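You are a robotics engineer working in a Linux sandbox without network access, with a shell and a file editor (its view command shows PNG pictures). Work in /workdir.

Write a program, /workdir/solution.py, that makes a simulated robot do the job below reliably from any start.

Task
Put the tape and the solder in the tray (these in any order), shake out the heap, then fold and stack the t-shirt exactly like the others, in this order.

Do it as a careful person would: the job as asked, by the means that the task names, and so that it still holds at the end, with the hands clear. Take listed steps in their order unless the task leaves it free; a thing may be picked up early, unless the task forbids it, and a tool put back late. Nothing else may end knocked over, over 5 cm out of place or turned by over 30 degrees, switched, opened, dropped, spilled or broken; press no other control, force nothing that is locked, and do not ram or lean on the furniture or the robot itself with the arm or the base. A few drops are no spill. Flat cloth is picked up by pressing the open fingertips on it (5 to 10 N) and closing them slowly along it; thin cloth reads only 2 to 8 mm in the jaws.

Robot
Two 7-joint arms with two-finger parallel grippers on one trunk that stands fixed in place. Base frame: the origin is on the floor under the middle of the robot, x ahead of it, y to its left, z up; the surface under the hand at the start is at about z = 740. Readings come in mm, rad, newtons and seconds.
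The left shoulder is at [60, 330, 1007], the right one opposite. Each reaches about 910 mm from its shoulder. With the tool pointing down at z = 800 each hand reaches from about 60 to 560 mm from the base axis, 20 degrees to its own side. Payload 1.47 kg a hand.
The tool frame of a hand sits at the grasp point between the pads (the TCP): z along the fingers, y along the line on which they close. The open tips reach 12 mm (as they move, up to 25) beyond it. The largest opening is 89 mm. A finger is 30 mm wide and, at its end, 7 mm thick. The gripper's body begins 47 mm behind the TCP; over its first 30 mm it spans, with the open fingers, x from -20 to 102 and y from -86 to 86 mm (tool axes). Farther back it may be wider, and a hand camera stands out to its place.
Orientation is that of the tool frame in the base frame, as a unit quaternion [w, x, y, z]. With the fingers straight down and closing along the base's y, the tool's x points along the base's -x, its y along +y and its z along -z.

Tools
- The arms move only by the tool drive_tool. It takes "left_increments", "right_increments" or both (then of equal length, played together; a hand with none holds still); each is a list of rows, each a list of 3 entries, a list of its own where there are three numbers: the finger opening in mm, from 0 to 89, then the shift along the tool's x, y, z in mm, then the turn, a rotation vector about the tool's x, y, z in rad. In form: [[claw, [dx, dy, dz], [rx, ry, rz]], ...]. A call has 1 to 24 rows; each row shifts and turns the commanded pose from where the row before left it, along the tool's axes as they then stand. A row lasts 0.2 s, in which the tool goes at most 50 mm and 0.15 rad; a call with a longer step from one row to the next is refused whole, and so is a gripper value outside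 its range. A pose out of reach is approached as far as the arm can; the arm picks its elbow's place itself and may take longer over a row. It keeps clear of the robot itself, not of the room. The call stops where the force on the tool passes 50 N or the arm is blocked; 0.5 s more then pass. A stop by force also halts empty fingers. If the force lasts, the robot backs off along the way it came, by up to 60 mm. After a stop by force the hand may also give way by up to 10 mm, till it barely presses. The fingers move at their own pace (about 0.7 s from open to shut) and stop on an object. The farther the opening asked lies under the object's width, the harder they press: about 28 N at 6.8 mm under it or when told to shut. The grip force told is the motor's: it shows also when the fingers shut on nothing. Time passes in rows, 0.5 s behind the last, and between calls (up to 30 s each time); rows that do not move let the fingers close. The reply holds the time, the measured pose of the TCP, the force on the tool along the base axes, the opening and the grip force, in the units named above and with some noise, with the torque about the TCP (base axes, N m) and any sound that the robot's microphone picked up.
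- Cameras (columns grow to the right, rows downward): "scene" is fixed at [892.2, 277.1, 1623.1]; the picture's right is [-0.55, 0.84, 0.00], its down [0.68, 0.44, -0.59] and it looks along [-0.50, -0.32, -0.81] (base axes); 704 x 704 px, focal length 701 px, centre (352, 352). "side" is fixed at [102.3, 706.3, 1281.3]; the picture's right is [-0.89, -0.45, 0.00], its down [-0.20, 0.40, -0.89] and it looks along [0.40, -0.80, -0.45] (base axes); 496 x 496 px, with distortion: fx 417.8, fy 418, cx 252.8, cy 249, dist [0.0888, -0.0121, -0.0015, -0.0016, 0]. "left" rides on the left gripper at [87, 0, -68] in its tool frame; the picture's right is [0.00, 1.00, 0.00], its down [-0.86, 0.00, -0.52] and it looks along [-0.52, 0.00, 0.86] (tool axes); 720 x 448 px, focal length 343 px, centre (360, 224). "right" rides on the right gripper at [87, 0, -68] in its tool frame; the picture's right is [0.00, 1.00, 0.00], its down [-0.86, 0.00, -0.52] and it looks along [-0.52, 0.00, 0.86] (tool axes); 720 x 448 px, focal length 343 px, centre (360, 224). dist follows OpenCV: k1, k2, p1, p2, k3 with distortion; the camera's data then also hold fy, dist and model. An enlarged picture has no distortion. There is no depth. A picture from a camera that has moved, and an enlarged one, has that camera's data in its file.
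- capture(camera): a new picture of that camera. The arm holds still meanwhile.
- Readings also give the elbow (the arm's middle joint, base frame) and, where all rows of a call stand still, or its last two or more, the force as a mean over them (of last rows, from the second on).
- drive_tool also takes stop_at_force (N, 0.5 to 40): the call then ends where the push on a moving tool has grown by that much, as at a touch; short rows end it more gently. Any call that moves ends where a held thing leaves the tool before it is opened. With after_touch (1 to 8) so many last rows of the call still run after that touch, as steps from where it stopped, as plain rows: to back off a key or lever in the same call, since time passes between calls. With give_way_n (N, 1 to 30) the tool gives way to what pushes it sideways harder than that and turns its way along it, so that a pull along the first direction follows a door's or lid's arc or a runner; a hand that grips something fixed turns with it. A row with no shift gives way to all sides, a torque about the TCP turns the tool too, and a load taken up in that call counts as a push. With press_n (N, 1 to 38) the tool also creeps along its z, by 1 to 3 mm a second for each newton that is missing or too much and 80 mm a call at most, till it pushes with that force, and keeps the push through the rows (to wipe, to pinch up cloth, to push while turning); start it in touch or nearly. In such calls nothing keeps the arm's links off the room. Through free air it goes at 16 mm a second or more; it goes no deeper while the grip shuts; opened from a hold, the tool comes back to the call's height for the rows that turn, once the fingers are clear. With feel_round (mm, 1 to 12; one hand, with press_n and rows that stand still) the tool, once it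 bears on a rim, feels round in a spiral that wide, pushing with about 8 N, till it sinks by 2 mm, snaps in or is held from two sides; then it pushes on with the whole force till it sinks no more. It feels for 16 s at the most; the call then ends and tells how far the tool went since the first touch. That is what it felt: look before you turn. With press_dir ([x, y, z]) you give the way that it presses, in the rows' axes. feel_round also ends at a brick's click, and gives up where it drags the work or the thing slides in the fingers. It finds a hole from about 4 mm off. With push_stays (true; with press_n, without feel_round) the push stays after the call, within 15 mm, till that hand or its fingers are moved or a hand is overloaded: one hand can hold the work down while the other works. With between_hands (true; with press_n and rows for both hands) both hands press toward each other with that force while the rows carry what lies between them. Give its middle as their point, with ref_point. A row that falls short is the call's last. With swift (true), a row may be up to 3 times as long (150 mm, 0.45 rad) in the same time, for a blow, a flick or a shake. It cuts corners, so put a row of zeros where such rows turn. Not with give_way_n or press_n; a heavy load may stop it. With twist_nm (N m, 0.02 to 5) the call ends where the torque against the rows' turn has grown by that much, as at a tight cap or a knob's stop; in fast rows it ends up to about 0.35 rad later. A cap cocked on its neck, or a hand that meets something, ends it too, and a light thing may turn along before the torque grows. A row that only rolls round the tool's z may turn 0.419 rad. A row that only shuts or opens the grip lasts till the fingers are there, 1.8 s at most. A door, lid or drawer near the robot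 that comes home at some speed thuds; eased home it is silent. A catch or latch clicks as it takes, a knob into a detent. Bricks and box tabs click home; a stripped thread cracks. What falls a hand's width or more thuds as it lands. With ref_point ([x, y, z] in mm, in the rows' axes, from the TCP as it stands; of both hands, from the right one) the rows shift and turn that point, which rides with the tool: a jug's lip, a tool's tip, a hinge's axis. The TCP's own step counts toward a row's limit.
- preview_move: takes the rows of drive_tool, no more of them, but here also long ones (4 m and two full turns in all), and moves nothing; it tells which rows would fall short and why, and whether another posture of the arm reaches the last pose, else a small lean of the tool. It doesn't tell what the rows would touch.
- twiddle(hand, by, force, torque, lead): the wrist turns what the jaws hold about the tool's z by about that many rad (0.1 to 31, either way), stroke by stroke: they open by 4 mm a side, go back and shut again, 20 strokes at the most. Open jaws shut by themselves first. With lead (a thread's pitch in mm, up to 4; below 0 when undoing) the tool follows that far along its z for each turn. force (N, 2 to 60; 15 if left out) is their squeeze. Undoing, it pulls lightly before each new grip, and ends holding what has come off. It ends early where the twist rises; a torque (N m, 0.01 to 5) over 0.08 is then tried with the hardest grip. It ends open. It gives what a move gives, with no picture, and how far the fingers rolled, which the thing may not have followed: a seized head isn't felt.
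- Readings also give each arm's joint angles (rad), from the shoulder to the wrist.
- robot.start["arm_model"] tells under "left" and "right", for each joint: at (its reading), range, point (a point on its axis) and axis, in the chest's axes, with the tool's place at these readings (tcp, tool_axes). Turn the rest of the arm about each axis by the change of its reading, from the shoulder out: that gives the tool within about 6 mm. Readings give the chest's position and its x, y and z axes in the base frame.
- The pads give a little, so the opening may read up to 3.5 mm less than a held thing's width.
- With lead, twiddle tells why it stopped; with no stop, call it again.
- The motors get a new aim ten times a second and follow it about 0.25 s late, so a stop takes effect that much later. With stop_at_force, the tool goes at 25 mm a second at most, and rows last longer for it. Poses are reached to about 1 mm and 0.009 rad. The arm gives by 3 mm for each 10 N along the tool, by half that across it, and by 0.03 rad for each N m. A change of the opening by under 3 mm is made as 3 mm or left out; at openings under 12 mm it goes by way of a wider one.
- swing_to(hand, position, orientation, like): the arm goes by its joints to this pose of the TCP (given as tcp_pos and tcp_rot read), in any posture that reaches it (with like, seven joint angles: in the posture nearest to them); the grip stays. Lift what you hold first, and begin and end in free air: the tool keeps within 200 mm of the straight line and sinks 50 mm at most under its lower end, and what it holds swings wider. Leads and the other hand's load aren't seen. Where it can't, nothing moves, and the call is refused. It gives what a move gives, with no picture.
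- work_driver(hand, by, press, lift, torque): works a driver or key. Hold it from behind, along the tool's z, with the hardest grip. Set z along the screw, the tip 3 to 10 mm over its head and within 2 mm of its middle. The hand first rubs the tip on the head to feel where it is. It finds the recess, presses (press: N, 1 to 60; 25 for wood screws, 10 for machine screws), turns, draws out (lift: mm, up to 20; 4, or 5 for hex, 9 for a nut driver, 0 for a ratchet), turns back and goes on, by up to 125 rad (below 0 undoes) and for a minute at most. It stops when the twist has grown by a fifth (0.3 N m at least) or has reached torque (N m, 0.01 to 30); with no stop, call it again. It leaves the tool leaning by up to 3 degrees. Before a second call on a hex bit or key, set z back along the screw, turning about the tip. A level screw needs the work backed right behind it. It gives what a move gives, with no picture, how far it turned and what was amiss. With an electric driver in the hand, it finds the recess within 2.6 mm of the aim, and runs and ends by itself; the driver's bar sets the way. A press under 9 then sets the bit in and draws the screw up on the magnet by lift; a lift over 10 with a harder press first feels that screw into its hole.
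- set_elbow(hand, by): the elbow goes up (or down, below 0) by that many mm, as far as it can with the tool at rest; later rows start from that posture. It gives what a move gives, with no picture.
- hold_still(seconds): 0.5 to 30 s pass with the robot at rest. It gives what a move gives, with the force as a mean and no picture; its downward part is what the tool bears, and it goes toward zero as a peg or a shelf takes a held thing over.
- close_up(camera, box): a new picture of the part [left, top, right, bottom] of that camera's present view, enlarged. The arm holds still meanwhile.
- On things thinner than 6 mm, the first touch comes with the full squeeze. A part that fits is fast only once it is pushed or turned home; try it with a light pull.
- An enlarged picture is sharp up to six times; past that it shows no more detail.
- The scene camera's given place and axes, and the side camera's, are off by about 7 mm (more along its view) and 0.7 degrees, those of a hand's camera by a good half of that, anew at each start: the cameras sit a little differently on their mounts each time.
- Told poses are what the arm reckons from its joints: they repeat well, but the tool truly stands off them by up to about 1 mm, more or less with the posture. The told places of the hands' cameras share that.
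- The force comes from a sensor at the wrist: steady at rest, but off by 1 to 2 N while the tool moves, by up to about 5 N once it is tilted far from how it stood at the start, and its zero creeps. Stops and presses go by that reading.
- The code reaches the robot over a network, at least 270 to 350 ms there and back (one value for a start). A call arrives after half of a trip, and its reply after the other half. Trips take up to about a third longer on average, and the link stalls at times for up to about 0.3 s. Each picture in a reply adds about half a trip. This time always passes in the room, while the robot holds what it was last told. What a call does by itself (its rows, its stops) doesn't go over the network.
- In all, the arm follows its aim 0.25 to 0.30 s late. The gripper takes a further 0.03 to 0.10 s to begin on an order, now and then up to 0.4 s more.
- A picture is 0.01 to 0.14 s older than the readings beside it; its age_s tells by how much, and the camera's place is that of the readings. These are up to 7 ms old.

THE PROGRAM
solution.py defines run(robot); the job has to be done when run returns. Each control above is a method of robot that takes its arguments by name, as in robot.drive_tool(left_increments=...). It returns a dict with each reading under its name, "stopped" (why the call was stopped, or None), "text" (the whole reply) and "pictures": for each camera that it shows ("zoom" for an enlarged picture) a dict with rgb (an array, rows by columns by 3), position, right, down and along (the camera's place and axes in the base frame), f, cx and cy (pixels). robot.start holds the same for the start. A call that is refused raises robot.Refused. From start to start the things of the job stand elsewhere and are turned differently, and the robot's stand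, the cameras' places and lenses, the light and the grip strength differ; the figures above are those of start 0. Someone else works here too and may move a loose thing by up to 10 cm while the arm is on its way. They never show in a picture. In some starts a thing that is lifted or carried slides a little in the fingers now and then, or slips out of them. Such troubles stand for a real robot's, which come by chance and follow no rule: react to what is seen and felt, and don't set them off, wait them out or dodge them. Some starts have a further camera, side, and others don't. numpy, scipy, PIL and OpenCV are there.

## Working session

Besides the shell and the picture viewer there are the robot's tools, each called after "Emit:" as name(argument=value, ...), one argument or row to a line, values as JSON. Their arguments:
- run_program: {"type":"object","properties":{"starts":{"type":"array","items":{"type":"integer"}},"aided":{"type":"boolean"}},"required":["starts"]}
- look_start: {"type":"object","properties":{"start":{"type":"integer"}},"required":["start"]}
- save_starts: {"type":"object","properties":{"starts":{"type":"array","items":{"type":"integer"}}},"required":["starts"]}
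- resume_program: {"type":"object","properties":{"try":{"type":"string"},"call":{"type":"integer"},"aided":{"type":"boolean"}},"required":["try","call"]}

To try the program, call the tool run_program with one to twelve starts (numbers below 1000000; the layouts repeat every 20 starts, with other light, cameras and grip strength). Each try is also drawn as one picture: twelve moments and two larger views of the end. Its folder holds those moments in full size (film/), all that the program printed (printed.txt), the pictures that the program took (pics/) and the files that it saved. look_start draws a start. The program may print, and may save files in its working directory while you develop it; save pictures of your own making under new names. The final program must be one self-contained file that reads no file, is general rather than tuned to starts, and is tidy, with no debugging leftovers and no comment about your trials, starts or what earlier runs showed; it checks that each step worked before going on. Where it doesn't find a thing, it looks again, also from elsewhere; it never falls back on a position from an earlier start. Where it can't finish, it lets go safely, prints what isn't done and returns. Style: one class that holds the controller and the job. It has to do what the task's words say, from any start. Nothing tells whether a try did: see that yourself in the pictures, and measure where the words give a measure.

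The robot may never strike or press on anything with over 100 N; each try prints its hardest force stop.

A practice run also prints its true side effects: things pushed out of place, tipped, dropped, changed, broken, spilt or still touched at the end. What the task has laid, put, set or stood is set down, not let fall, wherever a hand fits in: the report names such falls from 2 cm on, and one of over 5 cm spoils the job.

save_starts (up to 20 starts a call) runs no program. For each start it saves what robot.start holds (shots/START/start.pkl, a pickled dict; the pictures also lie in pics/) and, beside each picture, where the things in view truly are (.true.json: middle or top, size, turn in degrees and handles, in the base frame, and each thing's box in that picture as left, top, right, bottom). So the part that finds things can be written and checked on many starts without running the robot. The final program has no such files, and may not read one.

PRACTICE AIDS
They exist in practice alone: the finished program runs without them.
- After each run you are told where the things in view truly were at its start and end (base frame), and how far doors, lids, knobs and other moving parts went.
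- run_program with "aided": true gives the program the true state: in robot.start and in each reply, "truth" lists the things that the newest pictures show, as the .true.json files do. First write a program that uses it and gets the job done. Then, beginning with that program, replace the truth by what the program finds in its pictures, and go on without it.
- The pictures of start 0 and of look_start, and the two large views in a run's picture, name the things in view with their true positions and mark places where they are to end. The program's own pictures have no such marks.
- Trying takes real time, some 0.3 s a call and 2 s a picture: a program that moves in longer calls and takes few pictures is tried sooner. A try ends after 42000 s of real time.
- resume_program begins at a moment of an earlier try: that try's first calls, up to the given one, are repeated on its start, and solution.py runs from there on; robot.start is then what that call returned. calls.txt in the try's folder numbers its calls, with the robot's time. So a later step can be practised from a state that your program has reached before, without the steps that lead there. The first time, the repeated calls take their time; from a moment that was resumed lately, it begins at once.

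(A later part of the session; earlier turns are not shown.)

View /workdir/view/g.png

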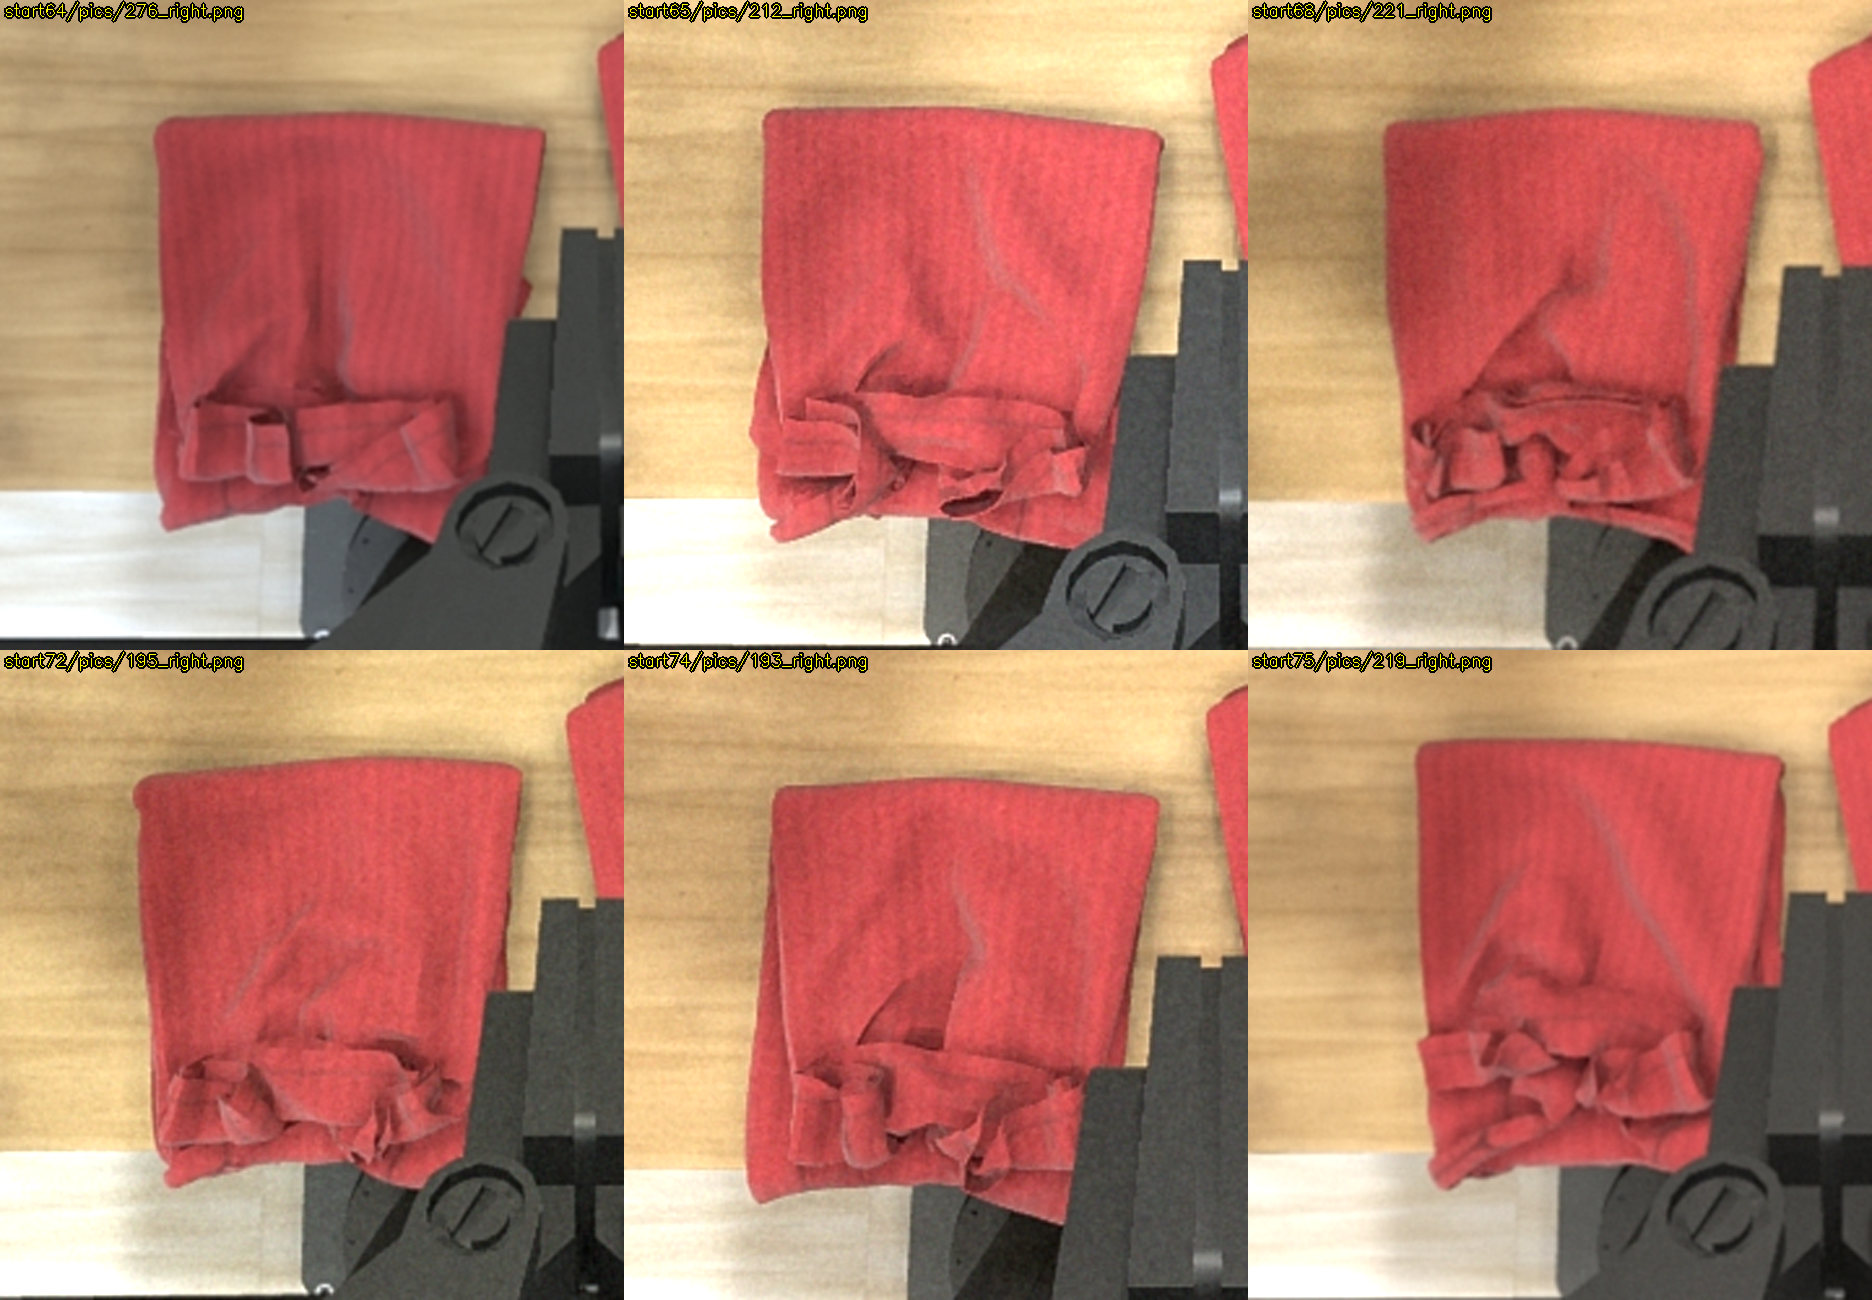

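```bash
cd /workdir && ls && ls dev | head -100 && wc -l solution.py && diff solution.py dev/job.py && echo same
```

```text
dev
pics
runs
shots
solution.py
start0
view
__pycache__
acc.py
allmasks.pkl
arms.py
base.py
brief.sh
col.py
data.pkl
dataset.py
devjob.py
ends.py
evalfit.py
final_view.py
folds.pkl
folds.py
fv.py
geo.py
job.py
job_v1.py
job_v10.py
job_v11.py
job_v12.py
job_v2.py
job_v3.py
job_v4.py
job_v5.py
job_v6.py
job_v7.py
job_v8.py
job_v9.py
kin.py
last.sh
masks.py
mock.py
mont.py
neat.pkl
neat.py
over.py
overall.py
overall2.py
policy.py
ready.py
sees.py
show.py
sol_full.py
sol_stow.py
stacks.py
stages.py
t043.txt
t044.txt
t045.txt
1112 solution.py
same
```

```bash
cd /workdir && sed -n 1,420p dev/job.py
```

```text
"""Stow the tape and the solder, shake out the t-shirt, fold it and stack it on its pile."""
from contextlib import contextmanager, suppress

import cv2
import numpy as np
from scipy import ndimage, optimize
from scipy.spatial.transform import Rotation

HANDS = ("left", "right")
SIDE = {"left": 1, "right": -1}
SHOULDER = {"left": np.array([60.0, 330.0, 1007.0]), "right": np.array([60.0, -330.0, 1007.0])}
TABLE = 740.0
NEAR_EDGE = 280.0
# The open fingertips as a hand's camera should have them: their distance, and their middle (right, down, ahead).
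FINGERTIPS = (96.0, np.array([0.0, 21.2, 101.8]))

# Pictures are resampled onto a plan of the table, indexed [x, y].
CELL = 2.0
ORIGIN = np.array([200.0, -940.0])
PLAN = np.stack(np.meshgrid(np.arange(ORIGIN[0], 1080, CELL), np.arange(ORIGIN[1], 400, CELL), indexing="ij"), -1)

# Diameter and height of the small things, and their place in the tray: along it to the left, and across it.
SMALL = {"tape": (54.0, 19.0, (25, 0)), "solder": (40.0, 25.0, (-29, -18))}
MIDLINE = -20.0
HEM = 905.0
PILE_TOP = 779.0
TRAY_HEIGHT = 26.0
TRAY_HALFWAY = (np.array([735.0, 315.0]), 84.0)
TRAY_PARKED = (np.array([935.0, 322.0]), 85.0)

# One half of the t-shirt's pattern: across from its middle, up from its hem.
PATTERN = {"hem": (240, 0), "armpit": (240, 392), "underarm": (285, 405), "cuff": (352, 495),
           "shoulder": (208, 603), "neck": (76, 672), "nape": (35, 652)}
FOLDED = (372.0, 286.0)
# Folds are round and take up cloth: these mirror lines, from the shirt's middle and from its hem, give that size.
SIDE_CREASE = {1: 134.5, -1: 120.5}
HEM_CREASE = 292.0
# The least opening at which shut fingers hold cloth, and the farthest from its shoulder that a hand can pinch.
THINNEST = 0.6
REACH = 858.0


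class Trouble(Exception):
    """A step did not go as planned."""


def unit(degrees):
    return np.array([np.cos(np.radians(degrees)), np.sin(np.radians(degrees))])


def heading(vector):
    return np.degrees(np.arctan2(vector[1], vector[0]))


def wrap(angle, period=360):
    return (angle + period / 2) % period - period / 2


def norm(vector):
    return np.linalg.norm(vector, axis=-1)


def at(xy, z):
    return np.array([xy[0], xy[1], z], float)


def turned(points, degrees):
    c, s = unit(degrees)
    return np.asarray(points, float) @ np.array([[c, s], [-s, c]])


def tool(azimuth, tilt=0.0):
    """Tool axes with the camera on the side of the azimuth, the fingers leaning that way from straight down."""
    return Rotation.from_euler("ZY", [azimuth, -tilt], degrees=True).as_matrix() @ np.diag([1.0, -1.0, -1.0])


def tip_length(opening):
    """How far the fingertips reach beyond the TCP."""
    return 25.6 - 0.00265 * (opening - 19) ** 2


class Job:
    def __init__(self, robot):
        self.robot = robot
        self.now = robot.start
        self.claw = {hand: 89.0 for hand in HANDS}
        self.wood = {}
        self.mount = {hand: np.zeros(3) for hand in HANDS}
        self.pile = None
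        self.pile_home = None
        self.tray = None
        self.tray_home = None

    # ---------------------------------------------------------------- moving

    def pos(self, hand):
        return np.array(self.now[hand + "_tcp_pos"], float)

    def axes(self, hand):
        w, x, y, z = self.now[hand + "_tcp_rot"]
        return Rotation.from_quat([x, y, z, w]).as_matrix()

    def width(self, hand):
        return self.now[hand + "_width"]

    def call(self, control, **arguments):
        try:
            reply = getattr(self.robot, control)(**arguments)
        except self.robot.Refused as refusal:
            raise Trouble(f"{control} was refused: {refusal}")
        if "clock" in reply and "left_tcp_pos" in reply:
            self.now = reply
        return reply

    @staticmethod
    @contextmanager
    def trying(what):
        """Report trouble in a step, and go on after it."""
        try:
            yield
        except Trouble as trouble:
            print(f"{what}: {trouble}")

    @staticmethod
    def stretch(hand, point, axes):
        """Distance from the shoulder to the wrist that a pose needs."""
        arm = np.asarray(point) - 247 * axes[:, 2] - SHOULDER[hand]
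        along = arm @ axes[:, 2]
        return np.hypot(along, norm(arm - along * axes[:, 2]) - 76)

    @staticmethod
    def bearing(hand, point):
        return heading(np.asarray(point)[:2] - SHOULDER[hand][:2])

    def easy(self, hand, point, least=0, azimuth=None):
        """The most upright orientation in which the hand reaches a point with ease, rolled to an azimuth if given."""
        bearing = self.bearing(hand, point)
        roll = Rotation.from_euler("z", 0 if azimuth is None else bearing - azimuth, degrees=True).as_matrix()
        options = [tool(bearing, tilt) @ roll for tilt in sorted(range(least or -40, 120, 2), key=abs)]
        return min(options, key=lambda axes: max(abs(self.stretch(hand, point, axes) - 425), 185))

    def go(self, *legs, step=48.0, **options):
        """Drive through legs of {hand: (position, axes, opening)}; None keeps what is, a leg may set its own step."""
        hands = [hand for hand in HANDS if any(hand in leg for leg in legs)]
        last = {hand: (self.pos(hand), self.axes(hand), self.claw[hand]) for hand in hands}
        way = []
        for leg in legs:
            goal = {hand: tuple(old if new is None else new for old, new in zip(last[hand], leg.get(hand, [None] * 3)))
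                    for hand in hands}
            shift = {hand: np.asarray(goal[hand][0], float) - last[hand][0] for hand in hands}
            turn = {hand: Rotation.from_matrix(last[hand][1].T @ goal[hand][1]).as_rotvec() for hand in hands}
            most = 0.42 if options.get("swift") else 0.14
            count = int(np.ceil(max([1] + [max(norm(shift[hand]) / leg.get("step", step), norm(turn[hand]) / most)
                                           for hand in hands])))
            for part in np.arange(1, count + 1) / count:
                way.append({hand: (last[hand][0] + shift[hand] * part,
                                   last[hand][1] @ Rotation.from_rotvec(turn[hand] * part).as_matrix(), goal[hand][2])
                            for hand in hands})
            last = {hand: (np.asarray(goal[hand][0], float),) + goal[hand][1:] for hand in hands}
        for first in range(0, len(way), 24):
            if not self.drive(way[first:first + 24], options):
                return False
        return True

    def drive(self, way, options):
        """Play up to 24 poses in one call; False if it ended at the touch that was asked for."""
        limits = (149.0, 0.44) if options.get("swift") else (49.9, 0.149)
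        rows = {}
        for hand in way[0]:
            point, axes = self.pos(hand), self.axes(hand)
            rows[hand + "_increments"] = []
            for pose in way:
                steps = [axes.T @ (pose[hand][0] - point), Rotation.from_matrix(axes.T @ pose[hand][1]).as_rotvec()]
                shift, turn = (move * min(1, limit / (norm(move) + 1e-9)) for move, limit in zip(steps, limits))
                point, axes = point + axes @ shift, axes @ Rotation.from_rotvec(turn).as_matrix()
                rows[hand + "_increments"].append([float(pose[hand][2]), shift.tolist(), turn.tolist()])
        reply = self.call("drive_tool", **rows, **options)
        stopped = reply["stopped"]
        if not stopped:
            self.claw.update({hand: pose[2] for hand, pose in way[-1].items()})
            for hand, pose in way[-1].items():
                if norm(self.pos(hand) - pose[0]) > 25:
                    raise Trouble(f"the {hand} hand fell short")
            return True
        if "stop_at_force" in options and "left the tool" not in stopped:
            return False
        raise Trouble(stopped)

    def move(self, hand, point=None, axes=None, opening=None, **options):
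        return self.go({hand: (point, axes, opening)}, **options)

    def swing(self, hand, point, azimuth, tilt):
        """Go by the joints to a pose in free air, ending with the elbow up and no joint wound up."""
        x, y, z, w = Rotation.from_matrix(tool(azimuth, tilt)).as_quat()
        like = [-SIDE[hand] * np.radians(self.bearing(hand, point)), 0.0, 0.0, 1.8, 0.0, 1.3, 0.0]
        self.call("swing_to", hand=hand, position=[float(v) for v in point], orientation=[w, x, y, z], like=like)

    def drag(self, start, end, top, opening, force):
        """Press the right hand's fingertips on a top and draw the thing along; start and end are (point, heading)."""
        z = top + tip_length(opening)
        self.move("right", at(start[0], z + 16), tool(start[1]), opening)
        if self.move("right", at(start[0], z - 14), step=8, stop_at_force=4):
            raise Trouble("the fingers touched nothing")
        z = self.pos("right")[2] - 2
        legs = [{"right": (at(point, z), tool(angle), None)} for point, angle in (start, end)]
        self.go(*legs, step=25, press_n=force)
        self.move("right", self.pos("right") + [0, 0, 60], opening=opening + 7)

    # ---------------------------------------------------------------- seeing

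    def calibrate(self, hand, place, azimuth):
        """Bring an open hand to a place, and tell from its fingertips in the picture how far its camera sits off."""
        pictures = [self.picture(hand)]
        self.swing(hand, place, azimuth, 25)
        pictures.append(self.picture(hand))
        light = np.max([picture["rgb"].max(2) for picture in pictures], 0).astype(np.float32)
        light, tips = cv2.GaussianBlur(light, (0, 0), 1), []
        for left in (128, 452):
            window = light[240:340, left:left + 140]
            for finger in self.blobs(ndimage.binary_opening(window < np.median(window[:20]) / 2, iterations=2), 1):
                pixels = np.argwhere(finger)[:, ::-1] + [left + 0.5, 240.5]
                tips.append(pixels[pixels[:, 1] < pixels[0, 1] + 6].mean(0) - [pictures[0]["cx"], pictures[0]["cy"]])
        if len(tips) == 2 and abs(tips[0][1] - tips[1][1]) < 8:
            seen = at(np.mean(tips, 0), pictures[0]["f"]) * FINGERTIPS[0] / norm(tips[0] - tips[1])
            if norm(FINGERTIPS[1] - seen) < 18:
                self.mount[hand] = FINGERTIPS[1] - seen

    def picture(self, hand):
        picture = dict(self.call("capture", camera=hand)["pictures"][hand])
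        axes = [picture[axis] for axis in ("right", "down", "along")]
        picture["position"] = picture["position"] + self.mount[hand] @ axes
        return self.sorted_colours(picture, hand)

    def sorted_colours(self, picture, camera):
        """Add to a picture which pixels show what, judging their colour against that of the table."""
        light = np.log(cv2.GaussianBlur(picture["rgb"].astype(np.float32), (0, 0), 0.8) + 6)
        colour = np.stack([light[..., 0] - light[..., 1], light[..., 2] - light[..., 1], light[..., 1]], -1)
        wood = (colour[..., 0] > 0.02) & (colour[..., 0] < 0.48) & (colour[..., 1] < -0.2) & (colour[..., 2] > 4)
        if wood.mean() > 0.1 or camera not in self.wood:
            self.wood[camera] = np.median(colour[wood], 0)
        red, blue, bright = np.moveaxis(colour - self.wood[camera], -1, 0)
        return dict(picture, seen=np.ones_like(wood),
                    cloth=(red > 0.27) & (blue > 0.13),
                    table=(abs(red) < 0.27) & (abs(blue) < 0.16) & (bright > -1.3),
                    tape=(red < -0.3) & (blue > 0.65) & (bright > -1.3),
                    tray=(red < -0.5) & (blue < 0.3),
                    solder=(abs(red + 0.17) < 0.14) & (blue > 0.15) & (blue < 0.6) & (bright > -0.9),
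                    letters=(red < 0.2) & (blue > 0.16) & (bright > -0.25))

    @staticmethod
    def plan(picture, layer, z):
        """One layer of a picture, laid onto the plan at the height z."""
        ray = np.dstack([PLAN, np.full(PLAN.shape[:2], z)]) - np.array(picture["position"])
        depth = np.maximum(ray @ np.array(picture["along"]), 1e-3)
        column, row = (np.clip(picture["f"] * (ray @ np.array(picture[axis])) / depth + picture[centre] - 0.5, -9, 9999)
                       for axis, centre in (("right", "cx"), ("down", "cy")))
        return cv2.remap(picture[layer].astype(np.float32), column.astype(np.float32), row.astype(np.float32),
                         cv2.INTER_LINEAR)

    @staticmethod
    def blobs(mask, most):
        """The connected parts of a mask, the largest first."""
        _, labels, stats, _ = cv2.connectedComponentsWithStats(mask.astype(np.uint8))
        return [labels == label for label in 1 + np.argsort(-stats[1:, cv2.CC_STAT_AREA])[:most]]

    @staticmethod
    def outline(mask):
        contour = max(cv2.findContours(mask.astype(np.uint8), cv2.RETR_EXTERNAL, cv2.CHAIN_APPROX_NONE)[0], key=len)
        return ORIGIN + contour[:, 0, ::-1] * CELL

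    @staticmethod
    def hull(points):
        """The convex part of the plan that some points span."""
        corners = cv2.convexHull(np.round((points - ORIGIN) / CELL)[:, ::-1].astype(np.int32))
        return cv2.fillConvexPoly(np.zeros(PLAN.shape[:2], np.uint8), corners, 1) > 0

    def spot_small(self, picture, name):
        """Where the tape or the solder stands or lies in a picture, or None."""
        diameter, height, _ = SMALL[name]
        z = TABLE + height * (0.6 if name == "tape" else 1)
        ground = self.plan(picture, "table", z) + self.plan(picture, "tray", z)
        solid = ndimage.binary_erosion(ground > 0.5, iterations=2)
        top = np.any([self.hull(PLAN[part]) for part in self.blobs(solid, 1)], 0)
        coloured = self.plan(picture, name, z) > 0.5
        for blob in self.blobs(coloured & top, 12):
            centre, radius = cv2.minEnclosingCircle(self.outline(blob).astype(np.float32))
            if not max(diameter ** 2 / 4, 0.9 * radius ** 2) < blob.sum() * CELL ** 2 < 1.6 * diameter ** 2:
                continue
            if name == "solder":
                overhang = coloured & ~top & ndimage.binary_dilation(blob, iterations=11)
                depth = ndimage.distance_transform_edt(ndimage.binary_fill_holes(blob | overhang)) * CELL
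                centre, radius = PLAN[depth > depth.max() - 2].mean(0), depth.max()
            around = (abs(norm(PLAN - centre) - diameter / 2 - 12) < 5) & top
            if 0.55 < 2 * radius / diameter < 1.4 and ground[around].sum() > around.sum() / 2:
                return np.array(centre)
        return None

    def spot_tray(self, picture):
        """The tray's middle and the heading of its long side (to the left) in a picture, or None."""
        for blob in self.blobs(self.plan(picture, "tray", TABLE + TRAY_HEIGHT - 2) > 0.5, 1):
            centre, size, angle = cv2.minAreaRect(self.outline(blob).astype(np.float32))
            whole = self.plan(picture, "seen", TABLE + TRAY_HEIGHT - 2)[ndimage.binary_dilation(blob)].all()
            if whole and 108 < min(size) and max(size) < 160:
                return np.array(centre), 90 + wrap(angle, 90)
        return None

    def search(self, hand, spot, what, places):
        """Look from the present pose, then from the given places, until the spotter finds its thing."""
        for place in [None] + list(places):
            if place is not None:
                self.go({hand: (at(self.pos(hand), max(self.pos(hand)[2], 980)), None, None)},
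                        {hand: (place, tool(self.bearing(hand, place), 25), 89)})
            found = spot(self.picture(hand))
            if found is not None:
                return found
        raise Trouble(f"the {what} was not found")

    # ---------------------------------------------------------------- tape, solder and tray

    def stow(self):
        """Bring the tape and the solder into the tray, until both are seen in their places there."""
        places = ([400, -200, 1120], [420, -450, 1100], [420, 0, 1100], [680, -250, 1100], [330, -250, 1100])
        self.tray = self.search("right", self.spot_tray, "tray", places)
        for patience in range(16, 0, -1):
            expected, along = self.tray
            self.move("right", at(expected + unit(along) * 10, 950), tool(along), 89)
            tray, along = self.tray = self.search("right", self.spot_tray, "tray", places)
            if norm(tray - expected) > 35:
                continue
            for name, (diameter, height, offset) in SMALL.items():
                thing = self.search("right", lambda picture: self.spot_small(picture, name), name, places)
                lies = turned(thing - tray, -along)
                inside = np.all(abs(lies) < np.array([70, 65]) - diameter / 2)
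                if not inside or (norm(lies - offset) > 14 and patience > 6):
                    break
            else:
                return
            with self.trying(name):
                thing, goal = self.hover(name, thing, along), tray + turned(offset, along)
                if inside:
                    self.drag((thing, along), (goal, along), TABLE + 4 + height, diameter - 20, 5)
                else:
                    self.carry(name, thing, goal, along)
            self.move("right", at(self.pos("right"), 950), opening=min(89, self.width("right") + 10))
        raise Trouble("the tape and the solder are not both in the tray")

    def hover(self, name, thing, along):
        """Come down over the tape or the solder, following it if it has been moved; gives its place."""
        for height in (830, 830, 870, 910):
            self.go({"right": (at(thing - unit(along) * 45, 950), tool(along), 89)},
                    {"right": (at(thing, height), None, None)})
            seen = self.spot_small(self.picture("right"), name)
            if seen is not None:
                thing, moved = seen, norm(seen - thing)
                if moved < 15:
                    return thing
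        raise Trouble("it is no longer there")

    def carry(self, name, thing, goal, along):
        """Pick the tape or the solder up and set it down at its goal, or beside the tray if that place is taken."""
        diameter, height, _ = SMALL[name]
        low = TABLE + tip_length(diameter) + 3
        self.move("right", at(thing, TABLE + height + 28), opening=diameter + 24)
        if not self.move("right", at(thing, low), step=10, stop_at_force=6):
            raise Trouble("the fingers met something")
        self.move("right", opening=14)
        if self.width("right") < 20:
            raise Trouble("the grip is empty")
        beside = goal + (thing - goal) * min(1, 150 / norm(thing - goal))
        self.go(*({"right": (at(place, low + 18), None, None)} for place in (thing, beside)), step=36)
        over = low + TRAY_HEIGHT + 21
        for place in (goal, goal - unit(along) * 130):
            self.go(*({"right": (at(point, over), None, None)} for point in (self.pos("right"), place)), step=36)
            self.move("right", at(place, low), step=10, stop_at_force=3)
            if self.pos("right")[2] < low + 19:
                break
        self.move("right", opening=diameter + 9)

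    def find_tray(self, around):
        """Find the tray with the left hand's camera, which ends up right above it."""
        places = ([750, 290, 1080], [420, 120, 1080], [480, -100, 1080])
        with self.trying("tray"):
            self.go({"left": (at(self.pos("left"), 1060), None, None)}, {"left": ([560, 230, 1060], None, None)})
        self.swing("left", [560, 230, 1060], 0, 25)
        for _ in range(3):
            point = at(np.minimum(around - unit(self.bearing("left", around)) * 60, [880, 295]), 960)
            self.move("left", point, self.easy("left", point, 30), 89)
            centre, along = self.search("left", self.spot_tray, "tray", places)
            around, moved = centre, norm(centre - around)
            if moved < 45:
                break
        self.tray = (centre, along)
        return self.tray

    def slide_tray(self, goal, goal_along):
        """Slide the tray by its right wall, with a new grip halfway, until it is seen at the goal."""
        halfway = TRAY_HALFWAY[0][0]
        for corner in (32, 32, 36, 27, 36, 27, 32, 22, 32):
            tray, along = self.find_tray(self.tray[0])
            if norm(tray - goal) < 18 and abs(along - goal_along) < 10:
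                return
            regrip = (tray[0] - halfway) * np.sign(halfway - goal[0]) > 40
            end, end_along = TRAY_HALFWAY if regrip else (goal, goal_along)
            tilt = 40 if max(tray[0], end[0]) > 800 else 0

            def hold(middle, angle, lift=0):
                return at(middle + turned([-64, corner + tilt / 6], angle), TABLE + 35 + lift), tool(angle - 90, tilt)

            with self.trying("tray"):
                self.go({"left": hold(tray, along, 70) + (28,)}, {"left": hold(tray, along, 30) + (28,)})
                if not self.move("left", *hold(tray, along), step=10, stop_at_force=6):
                    raise Trouble("the fingers met something")
                self.move("left", opening=0)
                if not 1 < self.width("left") < 6:
                    raise Trouble("the wall is not between the fingers")
                self.move("left", *hold(end, end_along), step=30)
                self.tray = (end, end_along)
            with self.trying("tray"):
                back = self.pos("left") - self.axes("left")[:, 2] * 90
                self.go({"left": (None, None, 20)}, {"left": (back, None, None)})
```

```bash
cd /workdir && sed -n 420,780p dev/job.py
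```

```text
                self.go({"left": (None, None, 20)}, {"left": (back, None, None)})
        raise Trouble("the tray could not be moved")

    # ---------------------------------------------------------------- the shape of the shirt

    def shirt_mask(self, pictures):
        """The loose shirt on the plan, and how much of its print shows (mm2)."""
        votes = np.zeros(PLAN.shape[:2])
        letters = np.zeros(PLAN.shape[:2], bool)
        for picture in pictures:
            eye = np.array(picture["position"])
            weight = 1 / (1 + (norm(PLAN - eye[:2]) / (eye[2] - TABLE)) ** 2) ** 3
            cloth, table, tray, white = (self.plan(picture, layer, TABLE + 4)
                                         for layer in ("cloth", "table", "tray", "letters"))
            if self.pile is not None:
                shadow = self.pile_shadow(eye)
                cloth, white, table = cloth * ~shadow, white * ~shadow, table + 0.01 * shadow
            votes += weight * (cloth - table - tray)
            letters |= white > 0.5
        unknown = (abs(votes) < 1e-5) & (PLAN[..., 0] > NEAR_EDGE) & (PLAN[..., 1] < 375)
        gap, nearest = ndimage.distance_transform_edt(unknown, return_indices=True)
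        mask = ndimage.binary_opening((votes[tuple(nearest)] > 0) & (gap * CELL < 25), iterations=2)
        for blob in self.blobs(ndimage.binary_closing(mask, iterations=2), 1):
            blob = ndimage.binary_fill_holes(blob)
            if blob.sum() * CELL ** 2 > 5000:
                return blob, (letters & ndimage.binary_erosion(blob, iterations=5)).sum() * CELL ** 2
        raise Trouble("the shirt was not found")

    def pile_shadow(self, eye):
        """The part of the plan that the pile covers, seen from a camera."""
        centre, angle, size = self.pile
        corners = centre + turned(np.array([[1, 1], [1, -1], [-1, -1], [-1, 1]]) * (size / 2 + 12), angle)
        return self.hull(np.vstack([corners, eye[:2] + (corners - eye[:2]) * (eye[2] - TABLE) / (eye[2] - TABLE - 45)]))

    @staticmethod
    def placed(points, shape):
        """Where points of the pattern lie for a shape: x, y, heading, and a crease's heading and distance."""
        points = np.asarray(points, float) - [0, 350]
        beyond = np.maximum(points @ unit(shape[3]) - shape[4], 0)
        return turned(points - 2 * beyond[..., None] * unit(shape[3]), shape[2]) + shape[:2]

    @staticmethod
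    def on_shirt(points, shape):
        """How far points lie across from the middle and up from the hem of a flat shape."""
        return np.moveaxis(turned(points - shape[:2], -shape[2]) + [0, 350], -1, 0)

    def layers(self, shape, corner, cell, size):
        """How many plies (0 to 2) of a shape lie over each cell of a raster."""
        half = np.array(list(PATTERN.values()), float)
        ring = np.vstack([half, half[::-1] * [-1, 1], half[:1]])
        beyond = (ring - [0, 350]) @ unit(shape[3]) - shape[4]
        plies = np.zeros(size, np.uint8)
        for side in (beyond, -beyond):
            part = []
            for k in range(len(ring) - 1):
                if side[k] > 0:
                    part.append(ring[k])
                if side[k] * side[k + 1] < 0:
                    part.append(ring[k] + (ring[k + 1] - ring[k]) * side[k] / (side[k] - side[k + 1]))
            if part:
                pixels = np.round((self.placed(part, shape) - corner)[:, ::-1] / cell * 16).astype(np.int32)
                plies += cv2.fillPoly(np.zeros(size, np.uint8), [pixels], 1, shift=4)
        return plies

    def fit_shape(self, mask):
        """The pattern, creased once at the most, that best matches a mask, and how well (0 to 1)."""
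        coarse = mask[::3, ::3]
        cell = 3 * CELL
        seen = (PLAN[::3, ::3, 0] > NEAR_EDGE) | coarse

        def rings(image):
            centre = np.array(ndimage.center_of_mass(image))
            polar = cv2.warpPolar(image.astype(np.float32), (28, 72), tuple(centre[::-1]), 560 / cell,
                                  cv2.INTER_LINEAR + cv2.WARP_FILL_OUTLIERS)
            return centre * cell, polar * np.sqrt(np.arange(28) + 0.5)

        def misfit(shape):
            model = (self.layers(shape, ORIGIN, cell, coarse.shape) > 0) & seen
            return 1 - (model & coarse).sum() / (model | coarse).sum()

        middle, target = rings(coarse)
        guesses = []
        for crease in [(0, 600)] + [(angle, far) for angle in np.arange(0.1, 360, 10) for far in range(10, 330, 28)]:
            centre, polar = rings(self.layers(np.array([0, 0, 0, *crease]), np.full(2, -600), cell, (200, 200)) > 0)
            match = np.fft.irfft((np.fft.rfft(polar, axis=0) * np.fft.rfft(target, axis=0).conj()).sum(1))
            angle = 5 * np.argmax(match)
            place = ORIGIN + middle - turned(centre - 600, angle)
            guesses.append(((polar ** 2).sum() - 2 * match.max(), np.array([*place, angle, *crease])))
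        flat = guesses[0][1]
        guesses = [flat] + [shape for _, shape in sorted(guesses, key=lambda guess: guess[0])[:12]]
        fits = [optimize.minimize(misfit, shape, method="Nelder-Mead", options={
            "initial_simplex": shape + np.vstack([np.zeros(5), np.diag([15, 15, 4, 6, 20])]), "maxfev": 220})
            for shape in guesses]
        best = min(fits[1:], key=lambda fit: fit.fun)
        best = fits[0] if fits[0].fun < best.fun + 0.015 else best
        return best.x, 1 - best.fun

    def tip_near(self, mask, point, outward, radius=70):
        """The corner of a mask near a point that juts out most in a direction."""
        edge = self.outline(mask)
        edge = edge[norm(edge - point) < max(radius, norm(edge - point).min() + 20)]
        return edge[np.argmax(edge @ unit(outward))]

    def tips(self, mask):
        """All the corners that jut out of a mask."""
        edge = self.outline(mask)
        disc = cv2.getStructuringElement(cv2.MORPH_ELLIPSE, (45, 45))
        fill = cv2.filter2D(mask.astype(np.float32), -1, disc / disc.sum(), borderType=cv2.BORDER_CONSTANT)
        fill = fill[tuple(((edge - ORIGIN) / CELL).astype(int).T)]
        return edge[(fill == ndimage.minimum_filter1d(fill, 51, mode="wrap")) & (fill < max(0.42, fill.min() + 0.05))]

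    @staticmethod
    def inside(mask, tip, inset):
        """The point that lies some way into the cloth from a corner, and the heading of that way."""
        cloth = PLAN[mask]
        into = heading(cloth[norm(cloth - tip) < 45].mean(0) - tip)
        return tip + unit(into) * inset, into

    def sleeve_ends(self, mask, shape):
        """The tips of those sleeves of a shape that lie out in the open, with no other cloth over or under them."""
        flat = self.layers(np.array([0, 0, 0, 0, 900]), np.full(2, -420), 14, (60, 60))
        pattern = np.argwhere(flat) * 14 + [-420, -70]
        lying, tips, ends = self.placed(pattern, shape), self.tips(mask), []
        for side in (1, -1):
            cuff = np.array(PATTERN["cuff"]) * [side, 1]
            off = norm(tips - self.placed(cuff, shape))
            tip = tips[np.argmin(off)]
            if off.min() < 95 and np.all(norm(pattern[norm(lying - tip) < 22] - cuff) < 190):
                ends.append(tip)
        return ends

    def survey(self):
        """Raise both empty hands over the table and see how the shirt lies."""
        views = {"left": ([440, 150, 1290], -10, 38), "right": ([440, -210, 1290], 0, 38)}
        with self.trying("looking"):
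            self.go({hand: (point, tool(*lean), 0) for hand, (point, *lean) in views.items()}, step=90, swift=True)
        for hand in HANDS:
            wound = np.any(abs(np.array(self.now[hand + "_joint angles"])[[0, 4, 5, 6]] - [0, 0, 1.3, 0]) > 1)
            if wound or norm(self.pos(hand) - views[hand][0]) > 25:
                self.swing(hand, *views[hand])
        self.call("hold_still", seconds=0.5)
        pictures = [self.picture(hand) for hand in HANDS]
        for shift in ([0, -140, 0], [0, 120, 0]):
            with suppress(Trouble):
                return self.shirt_mask(pictures)
            self.go({hand: (np.add(point, shift), None, None) for hand, (point, *_) in views.items()})
            pictures = [self.picture(hand) for hand in HANDS]
        return self.shirt_mask(pictures)

    def find_pile(self):
        """Measure the pile from above: its middle, the heading of its collar, its length and width."""
        around = np.array([530, -670]) if self.pile is None else self.pile[0]
        for place in (at(around - [45, 0], 1210), at(around - [120, 0], 1280), [450, -520, 1290], [460, -680, 1270]):
            self.move("right", place, tool(0, 32), 89, step=90, swift=True)
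            mask = self.plan(self.picture("right"), "cloth", PILE_TOP - 10) > 0.5
            for blob in self.blobs(ndimage.binary_opening(mask, iterations=3), 3):
                blob = ndimage.binary_fill_holes(blob)
                centre, size, angle = cv2.minAreaRect(self.outline(blob).astype(np.float32))
                if (260 < min(size) < 350 and 340 < max(size) < 440 and blob.sum() * CELL ** 2 > 0.78 * np.prod(size)
                        and centre[1] < -280):
                    self.pile = (np.array(centre), wrap(angle, 90), np.array([max(size), min(size)]))
                    return self.pile
        raise Trouble("the pile was not found")

    # ---------------------------------------------------------------- handling cloth

    def pinch_lean(self, hand, point, along):
        """Azimuth and tilt that reach a point on the table with the fingers closing most nearly across a heading."""
        bearing = self.bearing(hand, point)
        least = 0 if SIDE[hand] * point[1] > -60 or point[0] > 520 else 30 if SIDE[hand] * point[1] > -200 else 35
        options = [(bearing + turn, tilt) for tilt in range(least, 60, 5) for turn in range(-150, 151, 5)
                   if abs(turn) <= (45 if least else 90 if tilt else 150)
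                   and self.stretch(hand, *self.touching(point, bearing + turn, tilt, 40)[:2]) < 634]
        if not options:
            raise Trouble(f"the {hand} hand cannot reach the cloth")
        return min(options, key=lambda lean: abs(wrap(lean[0] - along, 180)) + 0.05 * abs(wrap(lean[0] - along))
                   + lean[1] + 0.02 * abs(lean[0] - bearing))

    @staticmethod
    def touching(point, azimuth, tilt, opening, lift=0.0):
        """The pose in which the fingertips stand on a point of the table, or some way above it."""
        length, (cosine, sine) = tip_length(opening), unit(tilt)
        back = (length + 0.4 * max(lift - 30, 0)) * sine - 10 * min(1, tilt / 15)
        height = TABLE + lift + length * cosine + 15 * sine
        return at(point - unit(azimuth) * back, height), tool(azimuth, tilt), opening

    def pinch(self, grips, opening=50, lift=0.0, drift=None, before=(), over=110):
        """Pinch up the cloth at {hand: (point, heading of the fingers' broad side)}.

        A hand with a drift moves that way as it shuts, so that its finger on that side leaves the cloth where it is."""
        leans = {hand: self.pinch_lean(hand, *grip) for hand, grip in grips.items()}

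        def leg(width, above):
            return {hand: self.touching(grips[hand][0] + (drift or {}).get(hand, 0) * (opening - width) / 2,
                                        *leans[hand], width, lift + above) for hand in grips}

        approach = [*before, dict(leg(opening, over), step=90)]
        if len(grips) == 2:
            self.go(*approach, swift=True)
            for hand in HANDS:
                if abs(self.now[hand + "_joint angles"][0]) > 1.9:
                    self.move(hand, self.pos(hand) + at(unit(self.bearing(hand, self.pos(hand))) * -60, 150))
                    self.swing(hand, self.pos(hand), *leans[hand])
            approach = approach[-1:]
        for deeper in (0, 2):
            self.go(*approach, dict(leg(opening, 12), step=40), *(leg(opening * part, -deeper) for part in (1, 0.5, 0)),
                    swift=True)
            grips = {hand: grip for hand, grip in grips.items() if self.width(hand) < THINNEST}
            if not grips:
                return
            approach = [leg(0, 25)] + [leg(opening, 25)] * 3
        self.check_hold(*grips)

    def check_hold(self, *hands):
        for hand in hands:
            if self.width(hand) < THINNEST:
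                raise Trouble(f"the {hand} hand holds no cloth")

    @staticmethod
    def in_reach(hand, point):
        """A point on the table, brought straight toward the robot if the hand cannot pinch that far out."""
        ahead = np.sqrt(max(REACH ** 2 - (point[1] - SHOULDER[hand][1]) ** 2, 0))
        return np.array([min(point[0], SHOULDER[hand][0] + ahead), point[1]])

    def let_go(self, *hands, sweep=(0, 0)):
        """Open and rise; a sweep of the opening fingers wipes the pinched ridge flat."""
        ends = {hand: self.pos(hand) + at(sweep, 4) for hand in hands}
        self.go({hand: (self.pos(hand) + [0, 0, 4], None, 30) for hand in hands},
                {hand: (ends[hand] + [0, 0, 4], None, 30) for hand in hands} | {"step": 20},
                {hand: (ends[hand] + [0, 0, 50] - self.axes(hand)[:, 2] * 50, None, 40) for hand in hands})

    def set_down(self):
        """Bring what is still held down onto the table, and let go there."""
        holding = [hand for hand in HANDS if self.claw[hand] == 0 and THINNEST <= self.width(hand) < 30]
        for hand in HANDS:
            if hand not in holding:
                with self.trying("setting down"):
                    self.move(hand, self.pos(hand) + [0, 0, 30], opening=40)
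                    if holding and max(self.pos(other)[2] for other in holding) > 830:
                        self.move(hand, [420, 420 * SIDE[hand], 1150], tool(0, 30), step=90, swift=True)
        if not holding:
            return
        middle = np.mean([self.pos(hand) for hand in holding], 0)
        if middle[2] > 830 or middle[0] < NEAR_EDGE + 60:
            places = [{hand: self.pos(hand) - middle + [x, 20, z] for hand in holding}
                      for x, z in ((430, max(middle[2], 1150)), (560, 950), (680, TABLE + 45))]
            with self.trying("setting down"):
                self.go(*({hand: (point, self.easy(hand, point), None) for hand, point in place.items()}
                          for place in places), step=60, swift=True)
        with self.trying("setting down"):
            self.let_go(*holding)

    def both(self, left, right, least=0, **extra):
        return dict(left=(left, self.easy("left", left, least), None),
                    right=(right, self.easy("right", right, least), None), **extra)

    @staticmethod
    def shakes(points, count):
        """Legs that jerk the hands down from their points and up again."""
        return [dict({hand: (np.asarray(point) - [0, 0, drop], None, None) for hand, point in points.items()}, step=140)
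                for drop in (110, 0) * count]

    def tauten(self, most):
        """Draw the hands apart until the cloth between them is taut; gives their distance."""
        left, right = self.pos("left"), self.pos("right")
        apart = (left - right) / norm(left - right) * most / 2
        self.go({"left": (left + apart, None, None), "right": (right - apart, None, None)}, step=6, stop_at_force=2.5)
        self.check_hold(*HANDS)
        return norm(self.pos("left") - self.pos("right"))

    def between(self, start, end, count, least=0):
        """Legs that take both hands from one pair of points to another."""
        start, end = np.array(start, float), np.array(end, float)
        return [self.both(*(start + (end - start) * part), least) for part in np.arange(1, count + 1) / count]

    # ---------------------------------------------------------------- shaking out

    def loose_corners(self, mask, sleeves):
        """Corners to hang the shirt by, the best first: free sleeves, then what juts out of a heap or lies nearest."""
        tips, edge, shoulder = self.tips(mask), self.outline(mask), SHOULDER["right"][:2]
        heaped = mask.sum() * CELL ** 2 < 100000
        tips = tips[np.argsort(-norm(tips - PLAN[mask].mean(0)) if heaped else tips[:, 0])]
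        corners = []
        for tip in [*sorted(sleeves, key=lambda sleeve: sleeve[0]), *tips]:
            if (norm(tip - shoulder) < 810 and tip[0] > NEAR_EDGE + 5 and tip[1] < 365
                    and all(norm(tip - other) > 60 for other in corners)):
                corners.append(tip)
        return corners + [edge[np.argmin(norm(edge - shoulder) + 1000 * (edge[:, 0] < NEAR_EDGE + 20))]] * 2

    def shake_loose(self, mask, tip):
        """Hang the shirt by a corner, take its lowest corner too, shake it and lay it down between them."""
        point, into = self.inside(mask, tip, 20)
        bearing = self.bearing("right", point)
        self.move("left", [420, 400, 1150], tool(0, 30), 60, step=90, swift=True)
        self.pinch({"right": (point, bearing + wrap(into - bearing, 180))}, 60)
        start, top, low = self.pos("right") + [0, 0, 150], np.array([480, 0, 1580]), np.array([480, -440, 940])
        side = np.array([450, 170, 1530])
        rise = [start + (top - start) * part for part in (0, 0.33, 0.66, 1)]
        fall = [side + (low - side) * part for part in (0, 0.33, 0.66, 1)]
        self.go(*({"right": (point, self.easy("right", point), None), "step": 80} for point in rise),
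                *self.shakes({"right": top}, 3), swift=True)
        self.check_hold("right")
        self.go(*({"right": (point, self.easy("right", point, 20), None), "step": 55} for point in fall),
                {"left": ([480, 170, 1120], tool(-25, 32), 60), "step": 90}, swift=True)
        mask, _ = self.shirt_mask([self.picture("left")])
        edge = self.outline(mask)
        tip = edge[np.argmax(edge[:, 1])]
        length = norm(tip - low[:2]) + low[2] - TABLE
        self.pinch({"left": self.inside(mask, tip, 16)}, 44)
        half = np.array([0, np.clip(length - 170, 300, 640) / 2, 0])
        middle = np.array([480, -110, 1230])
        self.go(*self.between([self.pos(hand) for hand in HANDS], [middle + half, middle - half], 2),
                step=80, swift=True)
        half[1] = self.tauten(260) / 2 - 8
        near, far = np.array([330, -110, 1190]), np.array([760, -110, TABLE + 38])
        self.go(self.both(middle + half, middle - half),
                *self.shakes({"left": middle + half, "right": middle - half}, 2),
                self.both(near + half, near - half),
                *self.between([near + half, near - half], [far + half, far - half], 3), step=60, swift=True)
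        self.let_go(*HANDS)

    def pinch_pair(self, points, opening=40):
        """Pinch two points, the first with the left hand, closing along the line between them."""
        along = heading(points[0] - points[1]) - 90
        self.pinch({hand: (point, along) for hand, point in zip(HANDS, points)}, opening, -1)

    def span(self):
        """Middle, heading and half length of the line from the right hand to the left, and how each is turned to it."""
        left, right = (self.pos(hand) for hand in HANDS)
        across = 90 + wrap(heading(left - right) - 90)
        twists = {hand: wrap(heading(self.axes(hand)[:, 1]) + 180 - across) for hand in HANDS}
        return (left + right) / 2, across, norm(left - right) / 2, twists

    def pair(self, middle, across, radius, twists, **extra):
        """A leg that has the hands on both sides of a middle, turned along with the line between them."""
        points = {hand: np.asarray(middle) + at(unit(across) * radius * SIDE[hand], 0) for hand in HANDS}
        return dict({hand: (point, self.easy(hand, point, 0, across - 90 + twists[hand]), None)
                     for hand, point in points.items()}, **extra)

    def hoist(self, top, goal, reach):
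        """Legs that lift what both hands hold to a top, turning the line between them to a heading."""
        start, across, radius, twists = self.span()
        return [self.pair(start + (top - start) * part, goal + (across - goal) * rest,
                          reach + (radius - 8 - reach) * rest ** 2, twists)
                for part, rest in ((0.1, 1), (0.3, 0.75), (0.5, 0.5), (0.75, 0.25), (1, 0))]

    def change_hands(self, radius):
        """Set the two corners down one behind the other, and take each with the other hand."""
        _, across, _, twists = self.span()
        near = 1 if across > 90 else -1
        goal = 90 + 90 * near
        end, top = np.array([545, 0, TABLE + 34]), np.array([-55, 190 * near, 480])
        self.go(*self.hoist(end + top, goal - 20 * near, 175),
                *(self.pair(end + top * [part, part, part ** 2], goal - 20 * near * part ** 2,
                            radius + (175 - radius) * part, twists) for part in (0.66, 0.33, 0)), step=70, swift=True)
        self.check_hold(*HANDS)
        points = [self.pos(hand)[:2] + self.axes(hand)[:2, 2] * 20 + [0, 8 * near] for hand in HANDS[::-1]]
        self.let_go(*HANDS)
        self.go({hand: (self.pos(hand) + [0, 170 * SIDE[hand], 20], None, None) for hand in HANDS},
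                {hand: (at(point + [0, 170 * SIDE[hand]], 880), tool(0, 10), None)
                 for hand, point in zip(HANDS, points)}, step=100, swift=True)
```

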